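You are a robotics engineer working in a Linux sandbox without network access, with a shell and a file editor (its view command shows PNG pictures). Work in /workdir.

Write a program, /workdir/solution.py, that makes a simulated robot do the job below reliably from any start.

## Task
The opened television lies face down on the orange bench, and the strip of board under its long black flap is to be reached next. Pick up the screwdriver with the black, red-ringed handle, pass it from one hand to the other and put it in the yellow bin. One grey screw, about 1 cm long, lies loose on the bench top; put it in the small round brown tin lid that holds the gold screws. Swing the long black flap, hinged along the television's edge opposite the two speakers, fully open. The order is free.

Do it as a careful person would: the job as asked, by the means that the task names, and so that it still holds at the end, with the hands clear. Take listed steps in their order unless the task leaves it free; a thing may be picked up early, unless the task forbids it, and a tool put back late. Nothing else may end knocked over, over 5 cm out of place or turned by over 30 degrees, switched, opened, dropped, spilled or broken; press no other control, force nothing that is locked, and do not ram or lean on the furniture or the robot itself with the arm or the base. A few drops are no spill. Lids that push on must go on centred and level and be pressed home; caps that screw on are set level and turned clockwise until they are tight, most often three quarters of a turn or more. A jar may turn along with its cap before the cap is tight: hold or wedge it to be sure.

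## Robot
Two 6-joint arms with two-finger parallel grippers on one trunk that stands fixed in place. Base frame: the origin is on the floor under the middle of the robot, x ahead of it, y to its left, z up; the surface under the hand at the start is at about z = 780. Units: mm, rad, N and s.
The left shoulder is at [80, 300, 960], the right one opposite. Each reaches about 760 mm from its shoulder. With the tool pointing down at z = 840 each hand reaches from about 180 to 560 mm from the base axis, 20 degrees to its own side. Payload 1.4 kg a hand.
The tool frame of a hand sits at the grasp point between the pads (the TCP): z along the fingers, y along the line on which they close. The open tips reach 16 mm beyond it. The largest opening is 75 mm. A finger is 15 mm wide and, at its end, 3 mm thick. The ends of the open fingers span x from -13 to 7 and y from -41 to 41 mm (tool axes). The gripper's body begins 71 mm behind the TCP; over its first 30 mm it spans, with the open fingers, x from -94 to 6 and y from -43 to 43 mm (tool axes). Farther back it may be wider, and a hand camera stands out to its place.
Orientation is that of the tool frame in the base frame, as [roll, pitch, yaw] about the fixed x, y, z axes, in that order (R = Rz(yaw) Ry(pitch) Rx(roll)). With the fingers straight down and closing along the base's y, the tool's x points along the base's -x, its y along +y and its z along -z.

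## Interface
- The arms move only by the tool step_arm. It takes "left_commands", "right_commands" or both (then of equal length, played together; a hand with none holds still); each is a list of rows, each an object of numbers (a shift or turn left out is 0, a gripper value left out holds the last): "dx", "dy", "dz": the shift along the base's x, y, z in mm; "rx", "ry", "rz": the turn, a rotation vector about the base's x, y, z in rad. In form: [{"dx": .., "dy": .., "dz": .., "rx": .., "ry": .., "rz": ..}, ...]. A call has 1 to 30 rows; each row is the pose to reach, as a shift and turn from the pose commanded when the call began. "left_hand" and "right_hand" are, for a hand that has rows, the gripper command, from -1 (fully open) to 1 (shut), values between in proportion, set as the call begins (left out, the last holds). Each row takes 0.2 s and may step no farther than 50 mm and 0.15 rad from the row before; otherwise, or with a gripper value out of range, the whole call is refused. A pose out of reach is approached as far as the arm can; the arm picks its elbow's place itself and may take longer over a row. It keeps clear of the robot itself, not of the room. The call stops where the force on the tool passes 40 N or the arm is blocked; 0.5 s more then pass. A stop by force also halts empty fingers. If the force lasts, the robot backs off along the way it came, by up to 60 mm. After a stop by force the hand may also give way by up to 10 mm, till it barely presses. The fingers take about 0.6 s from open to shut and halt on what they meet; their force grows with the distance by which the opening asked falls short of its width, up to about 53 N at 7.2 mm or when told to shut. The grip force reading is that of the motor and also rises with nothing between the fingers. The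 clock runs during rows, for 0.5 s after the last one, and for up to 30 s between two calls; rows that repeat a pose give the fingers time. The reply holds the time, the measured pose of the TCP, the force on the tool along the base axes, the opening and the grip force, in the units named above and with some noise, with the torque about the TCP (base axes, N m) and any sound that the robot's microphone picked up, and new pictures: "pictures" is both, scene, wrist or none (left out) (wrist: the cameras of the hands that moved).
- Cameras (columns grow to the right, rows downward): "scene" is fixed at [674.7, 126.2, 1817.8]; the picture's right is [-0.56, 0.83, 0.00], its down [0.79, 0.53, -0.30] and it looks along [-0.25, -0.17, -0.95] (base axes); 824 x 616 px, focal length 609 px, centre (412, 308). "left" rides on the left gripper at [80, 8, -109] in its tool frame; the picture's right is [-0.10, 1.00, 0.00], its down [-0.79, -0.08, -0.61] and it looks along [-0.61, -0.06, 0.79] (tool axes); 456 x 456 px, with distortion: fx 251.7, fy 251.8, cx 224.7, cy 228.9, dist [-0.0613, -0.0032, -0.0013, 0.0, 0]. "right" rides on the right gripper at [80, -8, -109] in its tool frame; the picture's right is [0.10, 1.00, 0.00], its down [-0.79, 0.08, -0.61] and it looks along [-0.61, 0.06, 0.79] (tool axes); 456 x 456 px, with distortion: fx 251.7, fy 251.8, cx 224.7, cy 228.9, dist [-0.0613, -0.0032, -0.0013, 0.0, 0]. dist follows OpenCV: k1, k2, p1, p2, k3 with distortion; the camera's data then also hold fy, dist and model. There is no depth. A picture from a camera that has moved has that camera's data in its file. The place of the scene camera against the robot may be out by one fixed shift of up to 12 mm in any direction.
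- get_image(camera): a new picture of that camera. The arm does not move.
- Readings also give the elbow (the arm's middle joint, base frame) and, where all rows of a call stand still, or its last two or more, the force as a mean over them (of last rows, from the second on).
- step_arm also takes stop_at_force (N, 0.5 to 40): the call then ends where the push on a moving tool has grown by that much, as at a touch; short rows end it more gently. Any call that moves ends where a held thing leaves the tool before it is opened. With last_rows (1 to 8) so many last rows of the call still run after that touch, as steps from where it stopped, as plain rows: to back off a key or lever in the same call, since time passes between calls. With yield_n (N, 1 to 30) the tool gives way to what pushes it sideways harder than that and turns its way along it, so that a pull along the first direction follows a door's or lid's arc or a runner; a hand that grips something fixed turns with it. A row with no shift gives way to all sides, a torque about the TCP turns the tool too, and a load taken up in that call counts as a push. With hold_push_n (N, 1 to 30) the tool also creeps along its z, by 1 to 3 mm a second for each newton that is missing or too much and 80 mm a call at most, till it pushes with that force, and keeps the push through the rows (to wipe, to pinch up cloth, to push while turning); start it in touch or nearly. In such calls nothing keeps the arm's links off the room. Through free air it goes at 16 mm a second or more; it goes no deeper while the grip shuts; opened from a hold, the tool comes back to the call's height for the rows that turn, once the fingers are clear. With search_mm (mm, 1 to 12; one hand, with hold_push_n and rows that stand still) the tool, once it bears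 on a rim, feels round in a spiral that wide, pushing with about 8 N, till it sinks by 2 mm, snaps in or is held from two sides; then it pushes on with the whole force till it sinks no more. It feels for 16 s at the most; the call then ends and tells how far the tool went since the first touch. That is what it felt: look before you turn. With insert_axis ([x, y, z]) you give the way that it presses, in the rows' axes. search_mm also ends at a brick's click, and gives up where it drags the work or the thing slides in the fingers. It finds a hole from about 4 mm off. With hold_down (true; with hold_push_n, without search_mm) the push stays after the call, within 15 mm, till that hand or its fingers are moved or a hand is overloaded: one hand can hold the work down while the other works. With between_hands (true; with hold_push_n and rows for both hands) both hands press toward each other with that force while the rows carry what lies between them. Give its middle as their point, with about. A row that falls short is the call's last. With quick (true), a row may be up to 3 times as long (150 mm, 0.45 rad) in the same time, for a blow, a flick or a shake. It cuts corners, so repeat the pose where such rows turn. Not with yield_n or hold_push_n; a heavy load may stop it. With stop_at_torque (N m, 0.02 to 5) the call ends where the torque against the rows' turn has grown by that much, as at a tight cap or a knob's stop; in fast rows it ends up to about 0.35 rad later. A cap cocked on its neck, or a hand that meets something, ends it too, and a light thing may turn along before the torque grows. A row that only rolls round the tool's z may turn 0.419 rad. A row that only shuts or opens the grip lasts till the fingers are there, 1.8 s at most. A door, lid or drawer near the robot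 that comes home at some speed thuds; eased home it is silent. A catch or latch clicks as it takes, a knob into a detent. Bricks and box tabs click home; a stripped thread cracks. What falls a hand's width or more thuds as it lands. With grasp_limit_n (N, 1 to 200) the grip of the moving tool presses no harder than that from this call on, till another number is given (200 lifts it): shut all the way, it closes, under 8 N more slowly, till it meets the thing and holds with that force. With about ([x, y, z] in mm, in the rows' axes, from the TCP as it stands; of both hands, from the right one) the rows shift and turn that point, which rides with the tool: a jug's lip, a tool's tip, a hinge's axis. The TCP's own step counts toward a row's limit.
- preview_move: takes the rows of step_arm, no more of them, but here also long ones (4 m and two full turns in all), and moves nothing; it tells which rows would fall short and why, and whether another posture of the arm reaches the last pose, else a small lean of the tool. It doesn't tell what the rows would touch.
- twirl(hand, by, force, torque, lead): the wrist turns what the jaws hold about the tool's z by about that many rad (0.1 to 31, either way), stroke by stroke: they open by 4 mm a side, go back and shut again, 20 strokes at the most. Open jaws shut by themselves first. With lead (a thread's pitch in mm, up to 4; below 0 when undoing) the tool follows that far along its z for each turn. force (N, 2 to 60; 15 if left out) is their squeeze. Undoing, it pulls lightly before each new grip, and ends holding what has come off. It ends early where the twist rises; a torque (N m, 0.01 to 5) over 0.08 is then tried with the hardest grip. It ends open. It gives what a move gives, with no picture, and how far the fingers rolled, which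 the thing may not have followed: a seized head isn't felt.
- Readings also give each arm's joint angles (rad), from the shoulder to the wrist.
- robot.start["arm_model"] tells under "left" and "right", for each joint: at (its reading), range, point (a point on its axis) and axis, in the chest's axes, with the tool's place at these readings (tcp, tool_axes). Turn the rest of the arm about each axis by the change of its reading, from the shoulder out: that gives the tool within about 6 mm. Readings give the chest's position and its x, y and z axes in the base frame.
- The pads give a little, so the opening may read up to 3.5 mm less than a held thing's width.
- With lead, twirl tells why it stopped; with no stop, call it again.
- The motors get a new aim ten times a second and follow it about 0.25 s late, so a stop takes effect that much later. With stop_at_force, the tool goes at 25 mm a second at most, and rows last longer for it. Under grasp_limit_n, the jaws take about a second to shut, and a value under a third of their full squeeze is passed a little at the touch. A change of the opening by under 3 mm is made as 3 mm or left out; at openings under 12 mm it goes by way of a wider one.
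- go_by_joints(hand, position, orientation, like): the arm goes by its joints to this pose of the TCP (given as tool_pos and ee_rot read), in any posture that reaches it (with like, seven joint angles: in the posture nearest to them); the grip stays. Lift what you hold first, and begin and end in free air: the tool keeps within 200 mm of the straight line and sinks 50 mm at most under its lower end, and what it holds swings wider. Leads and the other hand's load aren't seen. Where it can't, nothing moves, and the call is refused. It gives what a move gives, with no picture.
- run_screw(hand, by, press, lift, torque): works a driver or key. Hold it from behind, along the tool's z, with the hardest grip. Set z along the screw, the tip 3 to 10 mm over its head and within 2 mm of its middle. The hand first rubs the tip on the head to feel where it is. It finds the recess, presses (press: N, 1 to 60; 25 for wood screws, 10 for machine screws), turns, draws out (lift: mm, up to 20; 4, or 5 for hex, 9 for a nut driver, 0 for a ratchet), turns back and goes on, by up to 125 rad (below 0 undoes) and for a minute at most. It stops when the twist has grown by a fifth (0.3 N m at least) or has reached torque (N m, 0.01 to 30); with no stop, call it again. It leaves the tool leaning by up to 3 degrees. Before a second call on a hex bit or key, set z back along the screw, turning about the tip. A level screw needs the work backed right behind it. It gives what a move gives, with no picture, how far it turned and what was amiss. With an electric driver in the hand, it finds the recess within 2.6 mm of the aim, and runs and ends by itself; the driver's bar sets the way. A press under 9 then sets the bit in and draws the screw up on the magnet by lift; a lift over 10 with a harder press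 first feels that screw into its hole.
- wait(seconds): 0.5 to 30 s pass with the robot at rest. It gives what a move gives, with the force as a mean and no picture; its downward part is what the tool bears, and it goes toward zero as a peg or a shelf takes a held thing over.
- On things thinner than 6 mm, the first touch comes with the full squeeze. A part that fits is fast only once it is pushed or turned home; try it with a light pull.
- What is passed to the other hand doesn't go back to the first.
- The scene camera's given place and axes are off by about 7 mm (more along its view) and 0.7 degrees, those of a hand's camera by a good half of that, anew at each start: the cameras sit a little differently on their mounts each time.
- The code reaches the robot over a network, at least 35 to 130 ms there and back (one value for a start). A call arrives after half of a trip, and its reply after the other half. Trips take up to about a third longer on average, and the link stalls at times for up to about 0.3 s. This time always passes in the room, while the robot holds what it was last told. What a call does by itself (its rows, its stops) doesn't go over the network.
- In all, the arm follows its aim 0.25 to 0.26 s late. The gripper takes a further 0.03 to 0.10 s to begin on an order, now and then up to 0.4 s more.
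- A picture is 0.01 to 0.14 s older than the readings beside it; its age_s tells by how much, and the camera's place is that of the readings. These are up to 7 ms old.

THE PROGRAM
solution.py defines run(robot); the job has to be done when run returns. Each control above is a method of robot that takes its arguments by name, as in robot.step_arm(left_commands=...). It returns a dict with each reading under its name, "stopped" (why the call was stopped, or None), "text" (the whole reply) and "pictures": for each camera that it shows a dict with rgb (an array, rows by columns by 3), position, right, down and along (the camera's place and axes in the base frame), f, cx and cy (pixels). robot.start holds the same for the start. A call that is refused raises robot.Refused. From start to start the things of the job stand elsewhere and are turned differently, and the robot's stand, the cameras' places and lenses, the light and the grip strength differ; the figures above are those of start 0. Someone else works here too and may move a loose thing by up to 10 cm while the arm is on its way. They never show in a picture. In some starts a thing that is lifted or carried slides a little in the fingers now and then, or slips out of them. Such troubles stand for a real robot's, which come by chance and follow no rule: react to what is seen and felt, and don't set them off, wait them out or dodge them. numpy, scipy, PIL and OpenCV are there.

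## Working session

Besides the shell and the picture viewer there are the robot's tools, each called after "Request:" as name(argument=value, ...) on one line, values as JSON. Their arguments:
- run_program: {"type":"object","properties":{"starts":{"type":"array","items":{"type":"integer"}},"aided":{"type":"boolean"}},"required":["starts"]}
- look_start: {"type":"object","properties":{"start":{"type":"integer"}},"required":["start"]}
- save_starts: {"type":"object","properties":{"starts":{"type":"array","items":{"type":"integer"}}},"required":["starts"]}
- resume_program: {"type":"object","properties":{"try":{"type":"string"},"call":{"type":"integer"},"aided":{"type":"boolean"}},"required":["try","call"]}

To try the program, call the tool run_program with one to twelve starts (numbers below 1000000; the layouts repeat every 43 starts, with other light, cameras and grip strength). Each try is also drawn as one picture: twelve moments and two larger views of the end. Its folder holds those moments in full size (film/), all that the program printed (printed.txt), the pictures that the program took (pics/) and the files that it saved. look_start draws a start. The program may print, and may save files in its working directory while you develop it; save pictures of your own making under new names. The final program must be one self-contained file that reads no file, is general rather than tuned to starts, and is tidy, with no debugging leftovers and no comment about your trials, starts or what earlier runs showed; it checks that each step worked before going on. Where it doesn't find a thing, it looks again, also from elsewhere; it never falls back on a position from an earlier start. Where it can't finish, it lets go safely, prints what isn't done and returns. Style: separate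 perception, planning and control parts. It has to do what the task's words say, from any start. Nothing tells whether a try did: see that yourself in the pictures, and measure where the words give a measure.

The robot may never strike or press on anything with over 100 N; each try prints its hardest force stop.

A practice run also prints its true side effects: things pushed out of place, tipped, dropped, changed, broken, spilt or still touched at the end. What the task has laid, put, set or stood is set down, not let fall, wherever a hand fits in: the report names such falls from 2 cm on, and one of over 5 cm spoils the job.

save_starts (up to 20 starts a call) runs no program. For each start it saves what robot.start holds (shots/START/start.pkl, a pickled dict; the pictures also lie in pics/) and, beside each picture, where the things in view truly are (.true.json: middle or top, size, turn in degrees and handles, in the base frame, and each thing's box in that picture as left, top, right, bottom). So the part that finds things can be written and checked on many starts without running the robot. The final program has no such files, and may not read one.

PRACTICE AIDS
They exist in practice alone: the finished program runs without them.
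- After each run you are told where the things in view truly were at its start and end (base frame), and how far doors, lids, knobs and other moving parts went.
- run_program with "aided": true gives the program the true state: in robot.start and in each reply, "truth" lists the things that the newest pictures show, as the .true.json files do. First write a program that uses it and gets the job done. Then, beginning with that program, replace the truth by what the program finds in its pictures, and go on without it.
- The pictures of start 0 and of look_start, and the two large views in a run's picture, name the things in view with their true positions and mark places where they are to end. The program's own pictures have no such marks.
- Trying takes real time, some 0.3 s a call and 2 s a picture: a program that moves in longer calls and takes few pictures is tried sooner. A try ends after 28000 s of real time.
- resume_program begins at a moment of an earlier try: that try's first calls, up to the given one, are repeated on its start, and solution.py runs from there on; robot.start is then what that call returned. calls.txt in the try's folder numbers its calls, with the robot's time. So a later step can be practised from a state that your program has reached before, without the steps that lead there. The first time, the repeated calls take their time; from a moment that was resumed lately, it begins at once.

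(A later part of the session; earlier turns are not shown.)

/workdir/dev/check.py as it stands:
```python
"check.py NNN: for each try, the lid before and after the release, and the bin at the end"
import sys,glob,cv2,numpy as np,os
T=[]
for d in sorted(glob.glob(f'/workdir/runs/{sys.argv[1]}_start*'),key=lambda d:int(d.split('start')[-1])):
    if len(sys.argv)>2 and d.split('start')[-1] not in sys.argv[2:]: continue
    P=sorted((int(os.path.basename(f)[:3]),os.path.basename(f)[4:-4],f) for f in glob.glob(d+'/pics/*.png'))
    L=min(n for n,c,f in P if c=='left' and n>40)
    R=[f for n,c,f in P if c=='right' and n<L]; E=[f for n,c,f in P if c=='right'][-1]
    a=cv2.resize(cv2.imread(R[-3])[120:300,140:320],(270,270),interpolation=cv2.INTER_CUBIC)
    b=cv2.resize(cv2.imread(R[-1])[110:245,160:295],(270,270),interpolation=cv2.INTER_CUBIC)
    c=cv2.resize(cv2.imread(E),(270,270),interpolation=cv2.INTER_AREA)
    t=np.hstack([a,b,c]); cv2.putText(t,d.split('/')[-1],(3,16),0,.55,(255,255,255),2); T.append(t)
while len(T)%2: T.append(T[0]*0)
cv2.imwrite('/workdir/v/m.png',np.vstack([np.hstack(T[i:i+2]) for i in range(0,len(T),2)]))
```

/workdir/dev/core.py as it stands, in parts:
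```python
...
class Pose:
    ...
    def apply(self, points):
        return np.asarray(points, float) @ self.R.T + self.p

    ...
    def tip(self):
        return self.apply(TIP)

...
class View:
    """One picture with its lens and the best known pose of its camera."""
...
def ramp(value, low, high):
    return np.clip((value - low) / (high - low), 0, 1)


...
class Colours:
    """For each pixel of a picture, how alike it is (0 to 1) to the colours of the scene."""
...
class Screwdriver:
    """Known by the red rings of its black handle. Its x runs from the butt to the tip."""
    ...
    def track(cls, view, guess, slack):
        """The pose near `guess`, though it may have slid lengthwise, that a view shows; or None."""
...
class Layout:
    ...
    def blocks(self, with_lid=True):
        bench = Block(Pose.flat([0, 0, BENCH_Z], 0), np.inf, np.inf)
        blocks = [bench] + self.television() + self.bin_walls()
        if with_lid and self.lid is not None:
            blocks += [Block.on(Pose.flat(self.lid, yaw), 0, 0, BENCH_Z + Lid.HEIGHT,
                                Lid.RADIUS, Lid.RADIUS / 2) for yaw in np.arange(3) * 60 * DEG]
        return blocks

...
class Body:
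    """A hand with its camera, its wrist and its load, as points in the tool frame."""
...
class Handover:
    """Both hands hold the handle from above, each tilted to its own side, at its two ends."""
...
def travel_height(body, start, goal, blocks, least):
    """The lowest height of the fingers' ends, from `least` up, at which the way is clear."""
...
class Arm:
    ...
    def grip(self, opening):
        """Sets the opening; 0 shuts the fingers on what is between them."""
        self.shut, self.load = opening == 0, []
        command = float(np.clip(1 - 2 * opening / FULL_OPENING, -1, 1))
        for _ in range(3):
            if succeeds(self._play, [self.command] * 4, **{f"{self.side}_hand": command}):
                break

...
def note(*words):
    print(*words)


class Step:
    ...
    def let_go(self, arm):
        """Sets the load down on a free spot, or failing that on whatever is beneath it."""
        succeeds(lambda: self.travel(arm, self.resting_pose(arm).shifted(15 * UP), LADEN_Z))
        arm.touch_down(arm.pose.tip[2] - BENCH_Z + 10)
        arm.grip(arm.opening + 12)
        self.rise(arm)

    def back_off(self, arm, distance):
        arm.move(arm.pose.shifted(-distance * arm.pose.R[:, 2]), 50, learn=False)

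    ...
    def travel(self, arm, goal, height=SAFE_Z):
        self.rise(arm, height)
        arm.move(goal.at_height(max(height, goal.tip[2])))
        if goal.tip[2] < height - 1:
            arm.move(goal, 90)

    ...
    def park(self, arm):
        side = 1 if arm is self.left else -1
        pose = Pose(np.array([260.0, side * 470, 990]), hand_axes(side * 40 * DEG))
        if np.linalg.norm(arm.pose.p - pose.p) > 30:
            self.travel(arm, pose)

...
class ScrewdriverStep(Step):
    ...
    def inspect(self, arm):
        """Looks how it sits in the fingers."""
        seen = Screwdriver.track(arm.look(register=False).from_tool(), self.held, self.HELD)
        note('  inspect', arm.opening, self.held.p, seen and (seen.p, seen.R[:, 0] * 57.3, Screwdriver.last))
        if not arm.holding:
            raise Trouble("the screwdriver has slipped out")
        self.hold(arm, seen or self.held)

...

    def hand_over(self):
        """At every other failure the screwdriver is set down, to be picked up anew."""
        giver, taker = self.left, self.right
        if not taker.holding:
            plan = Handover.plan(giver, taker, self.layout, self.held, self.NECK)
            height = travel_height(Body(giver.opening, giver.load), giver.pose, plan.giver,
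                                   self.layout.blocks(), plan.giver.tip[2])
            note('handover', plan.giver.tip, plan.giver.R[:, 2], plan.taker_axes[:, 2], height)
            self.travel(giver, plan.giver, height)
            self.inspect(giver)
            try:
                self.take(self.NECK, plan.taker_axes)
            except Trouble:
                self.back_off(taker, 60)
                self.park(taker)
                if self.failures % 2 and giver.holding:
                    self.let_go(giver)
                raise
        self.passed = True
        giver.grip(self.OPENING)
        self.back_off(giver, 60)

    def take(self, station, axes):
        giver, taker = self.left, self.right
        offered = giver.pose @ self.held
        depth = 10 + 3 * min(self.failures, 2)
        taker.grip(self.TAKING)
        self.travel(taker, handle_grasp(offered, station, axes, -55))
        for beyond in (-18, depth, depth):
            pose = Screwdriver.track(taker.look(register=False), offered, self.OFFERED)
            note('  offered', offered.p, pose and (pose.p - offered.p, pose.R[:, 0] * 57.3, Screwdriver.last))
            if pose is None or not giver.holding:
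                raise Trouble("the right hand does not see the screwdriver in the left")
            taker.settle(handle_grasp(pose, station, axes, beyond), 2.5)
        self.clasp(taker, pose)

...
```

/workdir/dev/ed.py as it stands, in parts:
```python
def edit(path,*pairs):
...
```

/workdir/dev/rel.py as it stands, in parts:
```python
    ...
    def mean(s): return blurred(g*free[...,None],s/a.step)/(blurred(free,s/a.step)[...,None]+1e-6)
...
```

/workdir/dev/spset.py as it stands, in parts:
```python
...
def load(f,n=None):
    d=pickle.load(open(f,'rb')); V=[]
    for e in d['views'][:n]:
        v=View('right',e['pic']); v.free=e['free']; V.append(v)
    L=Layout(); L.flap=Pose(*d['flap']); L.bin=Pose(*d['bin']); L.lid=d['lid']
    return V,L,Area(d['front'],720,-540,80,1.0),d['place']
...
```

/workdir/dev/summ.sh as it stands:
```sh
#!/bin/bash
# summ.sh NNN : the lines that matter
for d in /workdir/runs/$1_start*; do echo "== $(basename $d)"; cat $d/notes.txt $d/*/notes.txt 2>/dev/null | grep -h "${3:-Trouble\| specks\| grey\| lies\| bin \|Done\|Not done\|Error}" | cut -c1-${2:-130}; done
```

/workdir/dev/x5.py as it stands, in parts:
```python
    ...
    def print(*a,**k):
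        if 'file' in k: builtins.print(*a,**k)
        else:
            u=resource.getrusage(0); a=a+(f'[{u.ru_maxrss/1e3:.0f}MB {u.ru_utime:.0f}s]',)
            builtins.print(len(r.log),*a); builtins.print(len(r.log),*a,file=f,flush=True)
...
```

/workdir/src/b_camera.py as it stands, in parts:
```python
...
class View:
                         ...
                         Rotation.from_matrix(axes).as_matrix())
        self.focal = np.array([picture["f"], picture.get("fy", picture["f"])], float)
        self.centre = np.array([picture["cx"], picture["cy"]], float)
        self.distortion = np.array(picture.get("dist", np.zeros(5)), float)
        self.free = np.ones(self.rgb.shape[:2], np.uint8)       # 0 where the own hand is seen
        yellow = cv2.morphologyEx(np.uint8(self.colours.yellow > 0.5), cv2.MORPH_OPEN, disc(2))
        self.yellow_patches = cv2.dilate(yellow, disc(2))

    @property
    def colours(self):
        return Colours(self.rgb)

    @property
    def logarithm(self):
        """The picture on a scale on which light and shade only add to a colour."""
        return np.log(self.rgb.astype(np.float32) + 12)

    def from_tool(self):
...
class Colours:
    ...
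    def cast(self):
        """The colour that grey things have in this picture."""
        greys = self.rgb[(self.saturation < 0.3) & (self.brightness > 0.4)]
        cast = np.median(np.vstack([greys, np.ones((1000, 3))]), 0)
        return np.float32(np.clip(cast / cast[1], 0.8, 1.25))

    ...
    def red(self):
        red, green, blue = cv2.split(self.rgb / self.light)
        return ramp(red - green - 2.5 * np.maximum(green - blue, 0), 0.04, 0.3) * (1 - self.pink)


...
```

```bash
cd /workdir/dev; cat > d62.py <<'E'
import sys,pickle,glob; sys.path.insert(0,'/workdir/dev')
from core import *
def v1(self):
    red, green, blue = cv2.split(self.rgb / self.cast)
    return ramp((blue - green) / np.maximum(red - green, 0.01), 0.15, 0.27)
ends=[[16,0,0],[70,0,0]]; E=[pickle.load(open(f,'rb'))[:9] for f in sorted(glob.glob('/workdir/dev/tr/*.pkl'))]
for name,fn in (('none',lambda s:0),('v1',v1)):
    Colours.pink=property(fn)
    for k in (3,7,8):
        D=[]
        for es in E[:None if k==3 else -1]:
            e=es[k]; v=View(e['cam'],e['pic']); v.free=e['free']; g=Pose(*e['guess']); p=Screwdriver.track(v,g,e['slack'])
            D.append(np.linalg.norm(p.apply(ends)-g.apply(ends),axis=1).max() if p else -1)
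        print(name,k,' '.join('%.0f'%d for d in D),'mean %.1f'%np.mean(np.abs(D)))
E
OMP_NUM_THREADS=1 python3 d62.py
```

```text
none 3 2 1 2 5 1 2 1 2 1 2 1 2 2 2 2 2 1 2 2 5 2 2 -1 mean 1.9
none 7 2 3 2 2 1 1 3 2 2 3 1 1 3 2 4 2 2 3 4 2 4 1 mean 2.3
none 8 2 4 1 1 6 6 3 3 2 2 3 1 1 1 2 2 2 5 4 2 5 7 mean 2.9
v1 3 2 1 2 5 1 2 1 2 1 2 1 2 2 2 2 2 2 2 2 4 2 2 2 mean 1.9
v1 7 2 3 2 2 1 1 3 2 2 3 1 1 3 2 4 2 2 3 4 2 4 1 mean 2.3
v1 8 2 2 1 1 6 6 2 3 2 2 5 2 1 1 2 2 2 5 4 2 5 7 mean 2.9
```

```bash
cd /workdir; cat > /tmp/e6.py <<'E'
import sys; sys.path.insert(0,'/workdir/dev')
from ed import edit
edit('b_camera.py',
(('    @property\n    def cast(self):','    @property\n    def red(self):'),''),
(' * (1 - self.pink)',''))
edit('f_job.py',
(('    def hand_over(self):','    def take(self, station, axes):'),'''    def hand_over(self):
        """A second try allows for a slide on the way; if that fails, it is picked up anew."""
        giver, taker, second_try = self.left, self.right, self.failures % 2
        if not taker.holding:
            plan = Handover.plan(giver, taker, self.layout, self.held, self.NECK)
            height = travel_height(Body(giver.opening, giver.load), giver.pose, plan.giver,
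                                   self.layout.blocks(), plan.giver.tip[2])
            note('handover', plan.giver.tip, plan.giver.R[:, 2], plan.taker_axes[:, 2], height)
            self.travel(giver, plan.giver, height)
            if second_try:
                self.inspect(giver)
            try:
                self.take(self.NECK, plan.taker_axes)
            except Trouble:
                self.back_off(taker, 60)
                self.park(taker)
                if second_try and giver.holding:
                    self.let_go(giver)
                raise
        self.passed = True
        giver.grip(self.OPENING)
        self.back_off(giver, 60)

'''))
E
python3 /tmp/e6.py; dev/build.sh dev/x3.py; awk 'length>100 && !/note\(/' dev/core.py; diff <(cat dev/src_030/b_camera.py) src/b_camera.py | head -80
```

```text
28a29,33
>     def sample(self, raster, points):
>         """Values of a raster over this area at a 2-D array of points."""
>         cells = (points[..., 1::-1] - [self.y0, self.x0]) / self.step
>         return cv2.remap(np.float32(raster), np.float32(cells), None, cv2.INTER_LINEAR)
> 
56a62,66
>     @property
>     def logarithm(self):
>         """The picture on a scale on which light and shade only add to a colour."""
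>         return np.log(self.rgb.astype(np.float32) + 12)
> 
118a129,141
> def local_mean(image, weights, sigma):
>     """The image blurred, with each place counting as much as its weight."""
>     shape = weights.shape + (1,) * (image.ndim - 2)
>     return (blurred(image * weights.reshape(shape), sigma)
>             / (blurred(weights, sigma).reshape(shape) + 1e-6))
> 
> 
> def hilltops(image, sigma):
>     """How much each place is the top of a round hill of this size, and not part of a ridge."""
>     (xx, xy), (_, yy) = map(np.gradient, np.gradient(blurred(image, sigma)))
>     return sigma ** 2 * (-(xx + yy) / 2 - np.hypot((xx - yy) / 2, xy))
> 
> 
224,229c247,259
< def bench_front(view):
<     """A point on the bench's front edge: a bare strip of wood lies before the orange paint."""
<     area, strip_width = Area(200, 560, -600, -40, 2.0), 72
<     share = view.sample(view.colours.orange, area.points(BENCH_Z)).mean(1)
<     row = ndimage.gaussian_filter1d(share, 3, order=1).argmax()
<     return area.point(row, 150, BENCH_Z) - strip_width * X_AXIS
---
> def bench_front(views):
>     """The bench's front edge, with x inward: a bare strip of wood lies before the orange paint."""
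>     area, strip_width = Area(220, 560, -600, -40, 1.0), 72
>     points, rise = area.points(BENCH_Z), 0
>     for view in views:
>         red, green, _ = cv2.split(view.logarithm)
>         weight = cv2.erode(view.sample(view.free, points), disc(8)) / view.pixel_size(points) ** 2
>         rise += weight * ndimage.gaussian_filter1d(view.sample(red - green, points), 2, 0, order=1)
>     middle, yaws = rise.shape[1] / 2, np.arange(-4, 4.1, 0.2) * DEG
>     profiles = np.array([cv2.warpAffine(rise, np.array([[1, 0, 0], [yaw, 1, -yaw * middle]]),
>                                         rise.shape[::-1]).sum(1) for yaw in yaws])
>     turn, row = np.unravel_index(profiles.argmax(), profiles.shape)
>     return Pose.flat(area.point(row, middle, BENCH_Z) - strip_width * X_AXIS, yaws[turn])
376c406
<             self._front = view.pose.local(bench_front(view))
---
>             self._front = view.pose.local(bench_front([view]).p)
```

Request:
run_program(starts=[30,33,35,37,73,76,78,80])

```text
start 30: the program ran to its end; ended at 305 s after 187 calls; force stops 0; side effects: none; picture: runs/032_start30/film.png
truly, at the start (base frame, mm): black cross-head screwdriver middle [437.0, 36.0, 807.0], turned -150.0 degrees; salvage bin middle [422.0, -463.0, 817.0], turned -14.0 degrees; spare screw middle [366.0, -116.0, 784.0], turned -58.0 degrees; tin lid middle [455.0, -205.0, 784.0], turned 153.0 degrees; source board cover middle [638.0, 261.0, 808.0], turned to -0.0 degrees (shut 0.0, open 130.0); speaker lead plug middle [396.0, 285.0, 808.0], turned 170.0 degrees; key lead middle [388.0, 296.0, 802.0]; key lead plug middle [434.0, 289.0, 808.0], turned 169.0 degrees; left speaker lead middle [364.0, 312.0, 806.0]; backlight lead plug middle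 [455.0, 291.0, 808.0], turned 170.0 degrees; tape over the leads middle [445.0, 320.0, 800.0], its own corners [[410.0, 304.0, 799.0], [484.0, 320.0, 799.0], [481.0, 336.0, 799.0], [406.0, 320.0, 799.0]], 100% lying open; board screw middle [387.0, 238.0, 804.0], turned -85.0 degrees; right speaker lead middle [377.0, 232.0, 803.0]; tape on the bracket middle [350.0, 242.0, 801.0], its own corners [[338.0, 281.0, 801.0], [345.0, 201.0, 801.0], [363.0, 203.0, 801.0], [355.0, 283.0, 801.0]], 100% lying open; left speaker middle [327.0, 354.0, 813.0], turned -85.0 degrees; television bezel middle [483.0, 252.0, 789.0], turned -85.0 degrees
truly, at the end (base frame, mm): black cross-head screwdriver middle [418.0, -461.0, 790.0], turned 73.0 degrees; salvage bin middle [422.0, -463.0, 817.0], turned -14.0 degrees; tin lid middle [455.0, -205.0, 784.0], turned 153.0 degrees; source board cover middle [670.0, 264.0, 813.0], turned to 130.0 degrees (shut 0.0, open 130.0); left speaker middle [329.0, 355.0, 813.0], turned -85.0 degrees; backlight lead middle [411.0, 417.0, 801.0]; tape on the backlight lead middle [421.0, 451.0, 799.0], its own corners [[390.0, 432.0, 799.0], [458.0, 453.0, 799.0], [453.0, 469.0, 799.0], [385.0, 448.0, 799.0]], 100% lying open; left speaker lead middle [365.0, 313.0, 806.0]; key lead middle [389.0, 297.0, 802.0]; tape over the leads middle [447.0, 321.0, 800.0], its own corners [[411.0, 304.0, 799.0], [486.0, 320.0, 799.0], [482.0, 337.0, 799.0], [408.0, 321.0, 799.0]], 100% lying open; key lead plug middle [435.0, 289.0, 808.0], turned 173.0 degrees; tape on the bracket middle [351.0, 243.0, 801.0], its own corners [[339.0, 282.0, 801.0], [346.0, 202.0, 801.0], [364.0, 204.0, 801.0], [357.0, 284.0, 801.0]], 100% lying open; key and sensor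 board middle [320.0, 237.0, 794.0], turned -85.0 degrees; right speaker lead middle [378.0, 233.0, 803.0]; television bezel middle [484.0, 253.0, 789.0], turned -85.0 degrees; opened television middle [491.0, 253.0, 801.0], turned -85.0 degrees
truly, parts that move: source board cover turns from 0 (shut) to 130 (open) degrees: -0 at the start, -0 to 130 on the way, 130 at the end
187 Done.

start 33: the program ran to its end; ended at 307 s after 188 calls; force stops 0; side effects: none; picture: runs/032_start33/film.png
truly, at the start (base frame, mm): black cross-head screwdriver middle [437.0, 36.0, 807.0], turned -150.0 degrees; salvage bin middle [458.0, -408.0, 817.0], turned 16.0 degrees; spare screw middle [360.0, -115.0, 784.0], turned -124.0 degrees; tin lid middle [425.0, -187.0, 784.0], turned -74.0 degrees; source board cover middle [638.0, 261.0, 808.0], turned to -0.0 degrees (shut 0.0, open 130.0); speaker lead plug middle [396.0, 285.0, 808.0], turned 170.0 degrees; key lead middle [388.0, 296.0, 802.0]; key lead plug middle [434.0, 289.0, 808.0], turned 169.0 degrees; left speaker lead middle [364.0, 312.0, 806.0]; backlight lead plug middle [455.0, 291.0, 808.0], turned 170.0 degrees; tape over the leads middle [445.0, 320.0, 800.0], its own corners [[410.0, 304.0, 799.0], [484.0, 320.0, 799.0], [481.0, 336.0, 799.0], [406.0, 320.0, 799.0]], 100% lying open; board screw middle [387.0, 238.0, 804.0], turned -85.0 degrees; right speaker lead middle [377.0, 232.0, 803.0]; tape on the bracket middle [350.0, 242.0, 801.0], its own corners [[338.0, 281.0, 801.0], [345.0, 201.0, 801.0], [363.0, 203.0, 801.0], [355.0, 283.0, 801.0]], 100% lying open; left speaker middle [327.0, 354.0, 813.0], turned -85.0 degrees; television bezel middle [483.0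, 252.0, 789.0], turned -85.0 degrees
truly, at the end (base frame, mm): black cross-head screwdriver middle [456.0, -410.0, 790.0], turned 103.0 degrees; salvage bin middle [457.0, -409.0, 817.0], turned 16.0 degrees; tin lid middle [425.0, -187.0, 784.0], turned -74.0 degrees; source board cover middle [670.0, 264.0, 813.0], turned to 130.0 degrees (shut 0.0, open 130.0); left speaker middle [329.0, 355.0, 813.0], turned -85.0 degrees; backlight lead middle [411.0, 417.0, 801.0]; tape on the backlight lead middle [421.0, 451.0, 799.0], its own corners [[390.0, 432.0, 799.0], [458.0, 453.0, 799.0], [453.0, 470.0, 799.0], [385.0, 448.0, 799.0]], 100% lying open; left speaker lead middle [365.0, 313.0, 806.0]; key lead middle [389.0, 297.0, 802.0]; tape over the leads middle [447.0, 321.0, 800.0], its own corners [[411.0, 304.0, 799.0], [486.0, 320.0, 799.0], [483.0, 337.0, 799.0], [408.0, 321.0, 799.0]], 100% lying open; key lead plug middle [435.0, 289.0, 808.0], turned 168.0 degrees; tape on the bracket middle [351.0, 243.0, 801.0], its own corners [[339.0, 282.0, 801.0], [346.0, 202.0, 801.0], [364.0, 204.0, 801.0], [357.0, 284.0, 801.0]], 100% lying open; key and sensor board middle [320.0, 237.0, 795.0], turned -85.0 degrees; right speaker lead middle [378.0, 233.0, 803.0]; television bezel middle [484.0, 253.0, 789.0], turned -85.0 degrees; opened television middle [491.0, 254.0, 801.0], turned -85.0 degrees
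truly, parts that move: source board cover turns from 0 (shut) to 130 (open) degrees: -0 at the start, -0 to 130 on the way, 130 at the end
188 Done.

start 35: the program ran to its end; ended at 326 s after 192 calls; force stops 0; side effects: none; picture: runs/032_start35/film.png
truly, at the start (base frame, mm): black cross-head screwdriver middle [437.0, 36.0, 807.0], turned -150.0 degrees; salvage bin middle [464.0, -408.0, 817.0], turned -172.0 degrees; spare screw middle [410.0, -210.0, 784.0], turned 165.0 degrees; tin lid middle [555.0, -267.0, 784.0], turned 100.0 degrees; source board cover middle [638.0, 261.0, 808.0], turned to -0.0 degrees (shut 0.0, open 130.0); speaker lead plug middle [396.0, 285.0, 808.0], turned 170.0 degrees; key lead middle [388.0, 296.0, 802.0]; key lead plug middle [434.0, 289.0, 808.0], turned 169.0 degrees; left speaker lead middle [364.0, 312.0, 806.0]; backlight lead plug middle [455.0, 291.0, 808.0], turned 170.0 degrees; tape over the leads middle [445.0, 320.0, 800.0], its own corners [[410.0, 304.0, 799.0], [484.0, 320.0, 799.0], [481.0, 336.0, 799.0], [406.0, 320.0, 799.0]], 100% lying open; board screw middle [387.0, 238.0, 804.0], turned -85.0 degrees; right speaker lead middle [377.0, 232.0, 803.0]; tape on the bracket middle [350.0, 242.0, 801.0], its own corners [[338.0, 281.0, 801.0], [345.0, 201.0, 801.0], [363.0, 203.0, 801.0], [355.0, 283.0, 801.0]], 100% lying open; left speaker middle [327.0, 354.0, 813.0], turned -85.0 degrees; television bezel middle [483.0, 252.0, 789.0], turned -85.0 degrees
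truly, at the end (base frame, mm): black cross-head screwdriver middle [464.0, -409.0, 790.0], turned 96.0 degrees; salvage bin middle [464.0, -408.0, 817.0], turned -172.0 degrees; tin lid middle [555.0, -267.0, 784.0], turned 100.0 degrees; source board cover middle [669.0, 264.0, 813.0], turned to 130.0 degrees (shut 0.0, open 130.0); left speaker middle [328.0, 354.0, 813.0], turned -85.0 degrees; backlight lead middle [410.0, 417.0, 801.0]; tape on the backlight lead middle [420.0, 450.0, 799.0], its own corners [[389.0, 431.0, 799.0], [457.0, 453.0, 799.0], [452.0, 469.0, 799.0], [384.0, 448.0, 799.0]], 100% lying open; left speaker lead middle [364.0, 312.0, 806.0]; key lead middle [388.0, 297.0, 802.0]; tape over the leads middle [446.0, 321.0, 800.0], its own corners [[410.0, 304.0, 799.0], [485.0, 320.0, 799.0], [482.0, 337.0, 799.0], [407.0, 320.0, 799.0]], 100% lying open; tape on the bracket middle [351.0, 242.0, 801.0], its own corners [[338.0, 281.0, 801.0], [345.0, 202.0, 801.0], [363.0, 203.0, 801.0], [356.0, 283.0, 801.0]], 100% lying open; key and sensor board middle [319.0, 236.0, 795.0], turned -85.0 degrees; right speaker lead middle [377.0, 233.0, 803.0]; television bezel middle [483.0, 252.0, 789.0], turned -85.0 degrees; opened television middle [491.0, 253.0, 801.0], turned -85.0 degrees; main board middle [461.0, 204.0, 812.0], turned 170.0 degrees
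truly, parts that move: source board cover turns from 0 (shut) to 130 (open) degrees: -0 at the start, -0 to 130 on the way, 130 at the end
192 Done.

start 37: the program ran to its end; ended at 320 s after 186 calls; force stops 0; side effects: none; picture: runs/032_start37/film.png
truly, at the start (base frame, mm): black cross-head screwdriver middle [487.0, 36.0, 807.0], turned -150.0 degrees; salvage bin middle [463.0, -396.0, 817.0], turned -179.0 degrees; spare screw middle [430.0, -171.0, 784.0], turned -146.0 degrees; tin lid middle [614.0, -219.0, 784.0], turned 141.0 degrees; source board cover middle [688.0, 261.0, 808.0], turned to -0.0 degrees (shut 0.0, open 130.0); left speaker lead middle [414.0, 312.0, 806.0]; key lead middle [438.0, 296.0, 802.0]; speaker lead plug middle [446.0, 285.0, 808.0], turned 170.0 degrees; left speaker middle [377.0, 354.0, 813.0], turned -85.0 degrees; tape on the bracket middle [400.0, 242.0, 801.0], its own corners [[388.0, 281.0, 801.0], [395.0, 201.0, 801.0], [413.0, 203.0, 801.0], [405.0, 283.0, 801.0]], 100% lying open; right speaker lead middle [427.0, 232.0, 803.0]; key and sensor board middle [369.0, 236.0, 795.0], turned -85.0 degrees; key lead plug middle [484.0, 289.0, 808.0], turned 169.0 degrees; tape over the leads middle [495.0, 320.0, 800.0], its own corners [[460.0, 304.0, 799.0], [534.0, 320.0, 799.0], [531.0, 336.0, 799.0], [456.0, 320.0, 799.0]], 100% lying open; backlight lead plug middle [505.0, 291.0, 808.0], turned 170.0 degrees; backlight lead middle [459.0, 417.0, 801.0]
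truly, at the end (base frame, mm): black cross-head screwdriver middle [513.0, -461.0, 790.0], turned 88.0 degrees; salvage bin middle [514.0, -460.0, 817.0], turned -178.0 degrees; tin lid middle [613.0, -219.0, 784.0], turned 141.0 degrees; source board cover middle [721.0, 264.0, 813.0], turned to 130.0 degrees (shut 0.0, open 130.0); left speaker middle [380.0, 355.0, 813.0], turned -85.0 degrees; backlight lead middle [462.0, 418.0, 801.0]; tape on the backlight lead middle [473.0, 451.0, 799.0], its own corners [[441.0, 432.0, 799.0], [509.0, 454.0, 799.0], [504.0, 470.0, 799.0], [436.0, 448.0, 799.0]], 100% lying open; left speaker lead middle [416.0, 313.0, 806.0]; key lead middle [440.0, 297.0, 802.0]; key and sensor board middle [371.0, 237.0, 795.0], turned -85.0 degrees; tape on the bracket middle [403.0, 243.0, 801.0], its own corners [[390.0, 282.0, 801.0], [398.0, 202.0, 801.0], [415.0, 204.0, 801.0], [408.0, 284.0, 801.0]], 100% lying open; tape over the leads middle [498.0, 321.0, 800.0], its own corners [[462.0, 305.0, 799.0], [537.0, 320.0, 799.0], [534.0, 337.0, 799.0], [459.0, 321.0, 799.0]], 100% lying open; right speaker lead middle [429.0, 233.0, 803.0]; television bezel middle [535.0, 253.0, 789.0], turned -85.0 degrees; main board middle [513.0, 204.0, 812.0], turned 169.0 degrees; opened television middle [543.0, 254.0, 801.0], turned -85.0 degrees
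truly, parts that move: source board cover turns from 0 (shut) to 130 (open) degrees: -0 at the start, -0 to 130 on the way, 130 at the end
186 Done.

start 73: the program ran to its end; ended at 300 s after 189 calls; force stops 0; side effects: none; picture: runs/032_start73/film.png
truly, at the start (base frame, mm): black cross-head screwdriver middle [437.0, 36.0, 807.0], turned -150.0 degrees; salvage bin middle [422.0, -463.0, 817.0], turned -14.0 degrees; spare screw middle [366.0, -116.0, 784.0], turned -58.0 degrees; tin lid middle [455.0, -205.0, 784.0], turned 153.0 degrees; source board cover middle [638.0, 261.0, 808.0], turned to -0.0 degrees (shut 0.0, open 130.0); speaker lead plug middle [396.0, 285.0, 808.0], turned 170.0 degrees; key lead middle [388.0, 296.0, 802.0]; key lead plug middle [434.0, 289.0, 808.0], turned 169.0 degrees; left speaker lead middle [364.0, 312.0, 806.0]; backlight lead plug middle [455.0, 291.0, 808.0], turned 170.0 degrees; tape over the leads middle [445.0, 320.0, 800.0], its own corners [[410.0, 304.0, 799.0], [484.0, 320.0, 799.0], [481.0, 336.0, 799.0], [406.0, 320.0, 799.0]], 100% lying open; board screw middle [387.0, 238.0, 804.0], turned -85.0 degrees; right speaker lead middle [377.0, 232.0, 803.0]; tape on the bracket middle [350.0, 242.0, 801.0], its own corners [[338.0, 281.0, 801.0], [345.0, 201.0, 801.0], [363.0, 203.0, 801.0], [355.0, 283.0, 801.0]], 100% lying open; left speaker middle [327.0, 354.0, 813.0], turned -85.0 degrees; television bezel middle [483.0, 252.0, 789.0], turned -85.0 degrees
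truly, at the end (base frame, mm): black cross-head screwdriver middle [421.0, -462.0, 790.0], turned 71.0 degrees; salvage bin middle [420.0, -463.0, 817.0], turned -14.0 degrees; tin lid middle [454.0, -203.0, 784.0], turned 153.0 degrees; source board cover middle [670.0, 264.0, 813.0], turned to 130.0 degrees (shut 0.0, open 130.0); left speaker middle [329.0, 355.0, 813.0], turned -85.0 degrees; backlight lead middle [411.0, 417.0, 801.0]; tape on the backlight lead middle [421.0, 451.0, 799.0], its own corners [[390.0, 432.0, 799.0], [458.0, 453.0, 799.0], [453.0, 469.0, 799.0], [384.0, 448.0, 799.0]], 100% lying open; left speaker lead middle [365.0, 312.0, 806.0]; key lead middle [389.0, 297.0, 802.0]; tape over the leads middle [446.0, 321.0, 800.0], its own corners [[411.0, 304.0, 799.0], [485.0, 320.0, 799.0], [482.0, 337.0, 799.0], [407.0, 321.0, 799.0]], 100% lying open; key lead plug middle [435.0, 289.0, 808.0], turned 168.0 degrees; tape on the bracket middle [351.0, 243.0, 801.0], its own corners [[339.0, 282.0, 801.0], [346.0, 202.0, 801.0], [364.0, 204.0, 801.0], [357.0, 283.0, 801.0]], 100% lying open; key and sensor board middle [320.0, 237.0, 795.0], turned -85.0 degrees; right speaker lead middle [378.0, 233.0, 803.0]; cut red lead middle [259.0, 760.0, 838.0]; television bezel middle [484.0, 253.0, 789.0], turned -85.0 degrees
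truly, parts that move: source board cover turns from 0 (shut) to 130 (open) degrees: -0 at the start, -0 to 130 on the way, 130 at the end
189 Done.

start 76: the program ran to its end; ended at 294 s after 188 calls; force stops 1, the hardest at 40 N; side effects: none; picture: runs/032_start76/film.png
truly, at the start (base frame, mm): black cross-head screwdriver middle [437.0, 36.0, 807.0], turned -150.0 degrees; salvage bin middle [458.0, -408.0, 817.0], turned 16.0 degrees; spare screw middle [360.0, -115.0, 784.0], turned -124.0 degrees; tin lid middle [425.0, -187.0, 784.0], turned -74.0 degrees; source board cover middle [638.0, 261.0, 808.0], turned to -0.0 degrees (shut 0.0, open 130.0); speaker lead plug middle [396.0, 285.0, 808.0], turned 170.0 degrees; key lead middle [388.0, 296.0, 802.0]; key lead plug middle [434.0, 289.0, 808.0], turned 169.0 degrees; left speaker lead middle [364.0, 312.0, 806.0]; backlight lead plug middle [455.0, 291.0, 808.0], turned 170.0 degrees; tape over the leads middle [445.0, 320.0, 800.0], its own corners [[410.0, 304.0, 799.0], [484.0, 320.0, 799.0], [481.0, 336.0, 799.0], [406.0, 320.0, 799.0]], 100% lying open; board screw middle [387.0, 238.0, 804.0], turned -85.0 degrees; right speaker lead middle [377.0, 232.0, 803.0]; tape on the bracket middle [350.0, 242.0, 801.0], its own corners [[338.0, 281.0, 801.0], [345.0, 201.0, 801.0], [363.0, 203.0, 801.0], [355.0, 283.0, 801.0]], 100% lying open; left speaker middle [327.0, 354.0, 813.0], turned -85.0 degrees; television bezel middle [483.0, 252.0, 789.0], turned -85.0 degrees
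truly, at the end (base frame, mm): black cross-head screwdriver middle [456.0, -410.0, 790.0], turned 101.0 degrees; salvage bin middle [457.0, -409.0, 817.0], turned 16.0 degrees; tin lid middle [425.0, -187.0, 784.0], turned -74.0 degrees; source board cover middle [671.0, 264.0, 813.0], turned to 130.0 degrees (shut 0.0, open 130.0); left speaker middle [330.0, 355.0, 813.0], turned -85.0 degrees; backlight lead middle [412.0, 418.0, 801.0]; tape on the backlight lead middle [423.0, 451.0, 799.0], its own corners [[391.0, 432.0, 799.0], [460.0, 454.0, 799.0], [455.0, 470.0, 799.0], [386.0, 449.0, 799.0]], 100% lying open; left speaker lead middle [366.0, 313.0, 806.0]; key lead middle [390.0, 298.0, 802.0]; tape over the leads middle [448.0, 321.0, 800.0], its own corners [[412.0, 305.0, 799.0], [487.0, 320.0, 799.0], [484.0, 337.0, 799.0], [409.0, 321.0, 799.0]], 100% lying open; tape on the bracket middle [352.0, 244.0, 801.0], its own corners [[340.0, 283.0, 801.0], [347.0, 203.0, 801.0], [365.0, 204.0, 801.0], [358.0, 284.0, 801.0]], 100% lying open; key and sensor board middle [321.0, 238.0, 795.0], turned -85.0 degrees; right speaker lead middle [379.0, 234.0, 803.0]; television bezel middle [485.0, 253.0, 789.0], turned -85.0 degrees; opened television middle [493.0, 254.0, 801.0], turned -85.0 degrees; main board middle [463.0, 204.0, 812.0], turned 169.0 degrees
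truly, parts that move: source board cover turns from 0 (shut) to 130 (open) degrees: -0 at the start, -0 to 130 on the way, 130 at the end
93 Halted: stopped in row 1 (left hand): the force on the tool passed its limit at 40 N (the readings are from after the stop); the commanded pose is now the measured one
188 Done.

start 78: the program ran to its end; ended at 322 s after 189 calls; force stops 0; side effects: none; picture: runs/032_start78/film.png
truly, at the start (base frame, mm): black cross-head screwdriver middle [437.0, 36.0, 807.0], turned -150.0 degrees; salvage bin middle [464.0, -408.0, 817.0], turned -172.0 degrees; spare screw middle [410.0, -210.0, 784.0], turned 165.0 degrees; tin lid middle [555.0, -267.0, 784.0], turned 100.0 degrees; source board cover middle [638.0, 261.0, 808.0], turned to -0.0 degrees (shut 0.0, open 130.0); speaker lead plug middle [396.0, 285.0, 808.0], turned 170.0 degrees; key lead middle [388.0, 296.0, 802.0]; key lead plug middle [434.0, 289.0, 808.0], turned 169.0 degrees; left speaker lead middle [364.0, 312.0, 806.0]; backlight lead plug middle [455.0, 291.0, 808.0], turned 170.0 degrees; tape over the leads middle [445.0, 320.0, 800.0], its own corners [[410.0, 304.0, 799.0], [484.0, 320.0, 799.0], [481.0, 336.0, 799.0], [406.0, 320.0, 799.0]], 100% lying open; board screw middle [387.0, 238.0, 804.0], turned -85.0 degrees; right speaker lead middle [377.0, 232.0, 803.0]; tape on the bracket middle [350.0, 242.0, 801.0], its own corners [[338.0, 281.0, 801.0], [345.0, 201.0, 801.0], [363.0, 203.0, 801.0], [355.0, 283.0, 801.0]], 100% lying open; left speaker middle [327.0, 354.0, 813.0], turned -85.0 degrees; television bezel middle [483.0, 252.0, 789.0], turned -85.0 degrees
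truly, at the end (base frame, mm): black cross-head screwdriver middle [457.0, -509.0, 790.0], turned 95.0 degrees; salvage bin middle [456.0, -500.0, 817.0], turned -172.0 degrees; tin lid middle [555.0, -267.0, 784.0], turned 100.0 degrees; source board cover middle [673.0, 265.0, 813.0], turned to 130.0 degrees (shut 0.0, open 130.0); left speaker middle [332.0, 356.0, 813.0], turned -85.0 degrees; backlight lead middle [414.0, 418.0, 801.0]; tape on the backlight lead middle [424.0, 452.0, 799.0], its own corners [[393.0, 433.0, 799.0], [461.0, 454.0, 799.0], [456.0, 470.0, 799.0], [388.0, 449.0, 799.0]], 100% lying open; left speaker lead middle [368.0, 314.0, 806.0]; key lead middle [392.0, 298.0, 802.0]; tape over the leads middle [449.0, 322.0, 800.0], its own corners [[414.0, 305.0, 799.0], [488.0, 321.0, 799.0], [485.0, 338.0, 799.0], [410.0, 322.0, 799.0]], 100% lying open; tape on the bracket middle [354.0, 244.0, 801.0], its own corners [[341.0, 283.0, 801.0], [348.0, 203.0, 801.0], [366.0, 205.0, 801.0], [359.0, 285.0, 801.0]], 100% lying open; key and sensor board middle [322.0, 238.0, 795.0], turned -85.0 degrees; right speaker lead middle [380.0, 234.0, 803.0]; television bezel middle [487.0, 254.0, 789.0], turned -85.0 degrees; opened television middle [494.0, 254.0, 801.0], turned -85.0 degrees; main board middle [464.0, 205.0, 812.0], turned 169.0 degrees
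truly, parts that move: source board cover turns from 0 (shut) to 130 (open) degrees: -0 at the start, -0 to 130 on the way, 130 at the end
189 Done.

start 80: the program ran to its end; ended at 297 s after 180 calls; force stops 0; side effects: none; picture: runs/032_start80/film.png
truly, at the start (base frame, mm): black cross-head screwdriver middle [487.0, 36.0, 807.0], turned -150.0 degrees; salvage bin middle [463.0, -396.0, 817.0], turned -179.0 degrees; spare screw middle [430.0, -171.0, 784.0], turned -146.0 degrees; tin lid middle [614.0, -219.0, 784.0], turned 141.0 degrees; source board cover middle [688.0, 261.0, 808.0], turned to -0.0 degrees (shut 0.0, open 130.0); left speaker lead middle [414.0, 312.0, 806.0]; left speaker middle [377.0, 354.0, 813.0], turned -85.0 degrees; key lead middle [438.0, 296.0, 802.0]; speaker lead plug middle [446.0, 285.0, 808.0], turned 170.0 degrees; tape on the bracket middle [400.0, 242.0, 801.0], its own corners [[388.0, 281.0, 801.0], [395.0, 201.0, 801.0], [413.0, 203.0, 801.0], [405.0, 283.0, 801.0]], 100% lying open; right speaker lead middle [427.0, 232.0, 803.0]; key lead plug middle [484.0, 289.0, 808.0], turned 169.0 degrees; key and sensor board middle [369.0, 236.0, 795.0], turned -85.0 degrees; tape over the leads middle [495.0, 320.0, 800.0], its own corners [[460.0, 304.0, 799.0], [534.0, 320.0, 799.0], [531.0, 336.0, 799.0], [456.0, 320.0, 799.0]], 100% lying open; backlight lead plug middle [505.0, 291.0, 808.0], turned 170.0 degrees; backlight lead middle [459.0, 417.0, 801.0]
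truly, at the end (base frame, mm): black cross-head screwdriver middle [488.0, -442.0, 790.0], turned 91.0 degrees; salvage bin middle [480.0, -445.0, 817.0], turned -179.0 degrees; tin lid middle [614.0, -219.0, 784.0], turned 141.0 degrees; source board cover middle [720.0, 264.0, 813.0], turned to 130.0 degrees (shut 0.0, open 130.0); left speaker middle [378.0, 354.0, 813.0], turned -85.0 degrees; backlight lead middle [460.0, 417.0, 801.0]; tape on the backlight lead middle [471.0, 450.0, 799.0], its own corners [[439.0, 432.0, 799.0], [507.0, 453.0, 799.0], [502.0, 469.0, 799.0], [434.0, 448.0, 799.0]], 100% lying open; left speaker lead middle [414.0, 312.0, 806.0]; key lead middle [438.0, 297.0, 802.0]; key and sensor board middle [369.0, 236.0, 795.0], turned -85.0 degrees; tape on the bracket middle [401.0, 243.0, 801.0], its own corners [[388.0, 282.0, 801.0], [396.0, 202.0, 801.0], [414.0, 203.0, 801.0], [406.0, 283.0, 801.0]], 100% lying open; tape over the leads middle [496.0, 321.0, 800.0], its own corners [[461.0, 304.0, 799.0], [535.0, 320.0, 799.0], [532.0, 337.0, 799.0], [457.0, 320.0, 799.0]], 100% lying open; right speaker lead middle [427.0, 233.0, 803.0]; television bezel middle [534.0, 252.0, 789.0], turned -85.0 degrees; opened television middle [541.0, 253.0, 801.0], turned -85.0 degrees; main board middle [511.0, 204.0, 812.0], turned 164.0 degrees
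truly, parts that move: source board cover turns from 0 (shut) to 130 (open) degrees: -0 at the start, -0 to 130 on the way, 130 at the end
180 Done.
```

```bash
cd /workdir; dev/summ.sh 032 150 " specks\| aim\| grey\| bin \| layout" | cut -c1-150 | sed 's/  */ /g'; python3 dev/check.py 032
```

```text
== 032_start30
24 layout [647.3 277.3 804. ] [ 431.9 -457.1 780. ] [ 460.4 -198.2 781. ] [-1. 0.2 -0.2 1.7 -0.4 -3.2] [ 1.5 -0.4 0.3 -1.8 1.4 1.5]
45 specks [ 368. -110. 787.] r0.52 g0.014 p0.0 0.119; [ 366. -362. 783.] r0.15 g0.007 p0.0 0.003; [ 711. -108. 787.] r0.22 g0.003 p0.1 0.002;
49 specks [ 366. -112. 783.] r0.63 g0.013 p0.0 0.171; [ 712. -108. 787.] r0.22 g0.003 p0.1 0.002; [ 367. -362. 783.] r0.17 g0.005 p0.0 0.002;
54 aim [ 365.8 -111.7 832. ] [ 362.5 -112.2 785. ] 0.021
56 aim [ 361.4 -113. 801.9] [ 362.7 -111.6 785. ] 0.031
80 grey in lid 0.374
123 bin [ 432.1 -457. 780. ] -103.13179857516234 [ 432. -456.6 780. ] -103.06086643675755 0.73403645 0.53066355
== 032_start33
24 layout [653.7 280.1 804. ] [ 469.3 -400.2 780. ] None [-0.9 0.3 -0.7 1.6 0.3 -4.7] [ 1.6 -0.4 -0.1 -2.1 0.9 -0.8]
46 specks [ 366. -110. 783.] r0.45 g0.023 p0.0 0.171; [ 388. -324. 787.] r0.19 g0.021 p0.0 0.027; [ 646. -350. 787.] r0.17 g0.005 p0.9 0.001;
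50 specks [ 366. -110. 783.] r0.42 g0.018 p0.0 0.115; [ 389. -324. 787.] r0.16 g0.021 p0.0 0.018; [ 646. -350. 787.] r0.17 g0.005 p0.9 0.001;
55 aim [ 365.9 -111. 831.6] [ 364.3 -111.9 785. ] 0.019
57 aim [ 363.5 -112.4 802.7] [ 363.7 -112.1 785. ] 0.014
81 grey in lid 0.322
122 bin [ 467.5 -397.1 780. ] -72.77100998665448 [ 469.8 -398.3 780. ] -72.19569103514219 0.6626308 0.58103734
== 032_start35
26 layout [652.7 262.8 804. ] [ 460.9 -414.7 780. ] [ 553.1 -270.1 781. ] [-0.3 0.1 -0. 0.2 -2. -2. ] [-0. 0.3 -0.3 0.9 1. 0.8]
47 specks [ 402. -212. 783.] r0.43 g0.018 p0.0 0.111; [ 421. -319. 784.] r0.14 g0.038 p0.4 0.008; [ 712. -124. 787.] r0.30 g0.006 p0.2 0.004;
51 specks [ 402. -212. 783.] r0.37 g0.017 p0.0 0.083; [ 421. -318. 784.] r0.15 g0.030 p0.5 0.007; [ 712. -124. 787.] r0.30 g0.006 p0.2 0.004;
56 aim [ 401.1 -212.5 831.9] [ 405.7 -211.9 785. ] 0.032
58 aim [ 405.1 -211.8 802. ] [ 406.3 -211.3 785. ] 0.041
83 grey in lid 0.14
86 grey in lid 0.261
125 bin [ 460. -415.1 780. ] -82.53195630509538 [ 460.1 -412.2 780. ] 96.9993274769179 0.5367098 0.55199987
== 032_start37
25 layout [709. 267.9 804. ] [ 468.5 -400. 780. ] [ 620.6 -218.8 781. ] [-0. 0.1 -0.2 -1. -0.4 -1.2] [ 0.7 0.1 -0.5 -1. 1.6 1.5]
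46 specks [ 436. -172. 787.] r0.53 g0.033 p0.0 0.291; [ 417. -178. 783.] r0.32 g0.032 p0.0 0.106; [417. -61. 783.] r0.21 g0.031 p0.0 0.047;
51 aim [ 436.6 -171.5 830.9] [ 436.2 -170.1 785. ] 0.033
53 aim [ 437.4 -170.8 802. ] [ 437.2 -169.1 785. ] 0.045
77 grey in lid 0.422
119 bin [ 524. -465.7 780. ] -87.50915428507602 [ 523.5 -462.3 780. ] 92.40409555412587 0.57159156 0.5569671
== 032_start73
25 layout [654.7 275.8 804. ] [ 432.2 -456.7 780. ] [ 461.9 -198.8 781. ] [-1.1 0.4 -0.4 1.6 -0.6 -3.2] [ 1.6 -0.3 -0.1 -1.6 2.1 1.9]
46 specks [ 367. -110. 787.] r0.57 g0.028 p0.0 0.346; [ 364. -174. 783.] r0.30 g0.010 p0.0 0.026; [362. -58. 783.] r0.18 g0.013 p0.0 0.013;
51 aim [ 368.1 -109.4 831. ] [ 368. -109.1 785. ] 0.039
53 aim [ 368.4 -109.1 802.7] [ 368.2 -108.9 785. ] 0.036
79 grey in lid 0.381
120 bin [ 429.6 -454.6 780. ] -103.36118489426511 [ 431.1 -457.3 780. ] -103.43328517457368 0.6222592 0.6011249
== 032_start76
25 layout [652.7 276.2 804. ] [ 468.5 -404.3 780. ] [ 430.6 -183.8 781. ] [-0.7 0.3 -0.6 1.2 0.2 -4.8] [ 1.6 -0.4 0.1 -1.8 1.5 -0.6]
46 specks [ 364. -108. 787.] r0.48 g0.024 p0.0 0.206; [363. -56. 784.] r0.33 g0.015 p0.0 0.056; [ 366. -172. 783.] r0.30 g0.012 p0.0 0.033;
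51 aim [ 364.4 -106.8 830.7] [ 363.3 -106.5 785. ] 0.031
53 aim [ 364.3 -106.1 803.3] [ 363.5 -106.3 785. ] 0.05
77 grey in lid 0.35
119 bin [ 466.7 -399.1 780. ] -73.26292541529718 [ 467.3 -399.9 780. ] -73.51128086735808 0.61750764 0.52060705
== 032_start78
24 layout [655.5 260.3 804. ] [ 461. -417.6 780. ] [ 553.6 -273.9 781. ] [ 0.1 0.3 -0.1 -0.4 -2. -1.6] [-0.2 0.1 0.1 0.8 1. 0.3]
45 specks [ 402. -214. 783.] r0.48 g0.014 p0.0 0.107; [ 376. -336. 783.] r0.20 g0.008 p0.0 0.008; [ 480. -322. 787.] r0.30 g0.003 p1.0 0.004;
49 specks [ 402. -212. 783.] r0.38 g0.017 p0.0 0.085; [ 374. -336. 787.] r0.24 g0.008 p0.0 0.010; [ 708. -124. 787.] r0.25 g0.002 p0.2 0.003;
54 aim [ 403.9 -214.5 830.7] [ 400.3 -212.3 785. ] 0.017
56 aim [ 400.2 -214.2 803.7] [ 400.1 -212.5 785. ] 0.021
80 grey in lid 0.281
120 bin [ 451.5 -509.8 780. ] -82.08544505239699 [ 452. -511. 780.] 98.17494536750372 0.6409153 0.5678284
== 032_start80
24 layout [703.1 264.4 804. ] [ 468.3 -396.5 780. ] [ 616.9 -218.8 781. ] [ 0.1 0.1 -0.2 -1.1 -0.7 -1.1] [ 0.6 0.1 -0.3 -1.1 1.2 1. ]
45 specks [ 434. -170. 787.] r0.47 g0.033 p0.0 0.229; [ 416. -178. 783.] r0.29 g0.008 p0.0 0.018; [ 444. -304. 783.] r0.22 g0.006 p0.0 0.005;
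50 aim [ 435.3 -169.6 830.3] [ 435.9 -168.5 785. ] 0.041
52 aim [ 437. -168.7 802.6] [ 435.7 -168.3 785. ] 0.052
75 grey in lid 0.323
115 bin [ 491.2 -446.6 780. ] -88.60951925737653 [ 490.7 -444.3 780. ] 90.83689755419574 0.4959344 0.54404634
```

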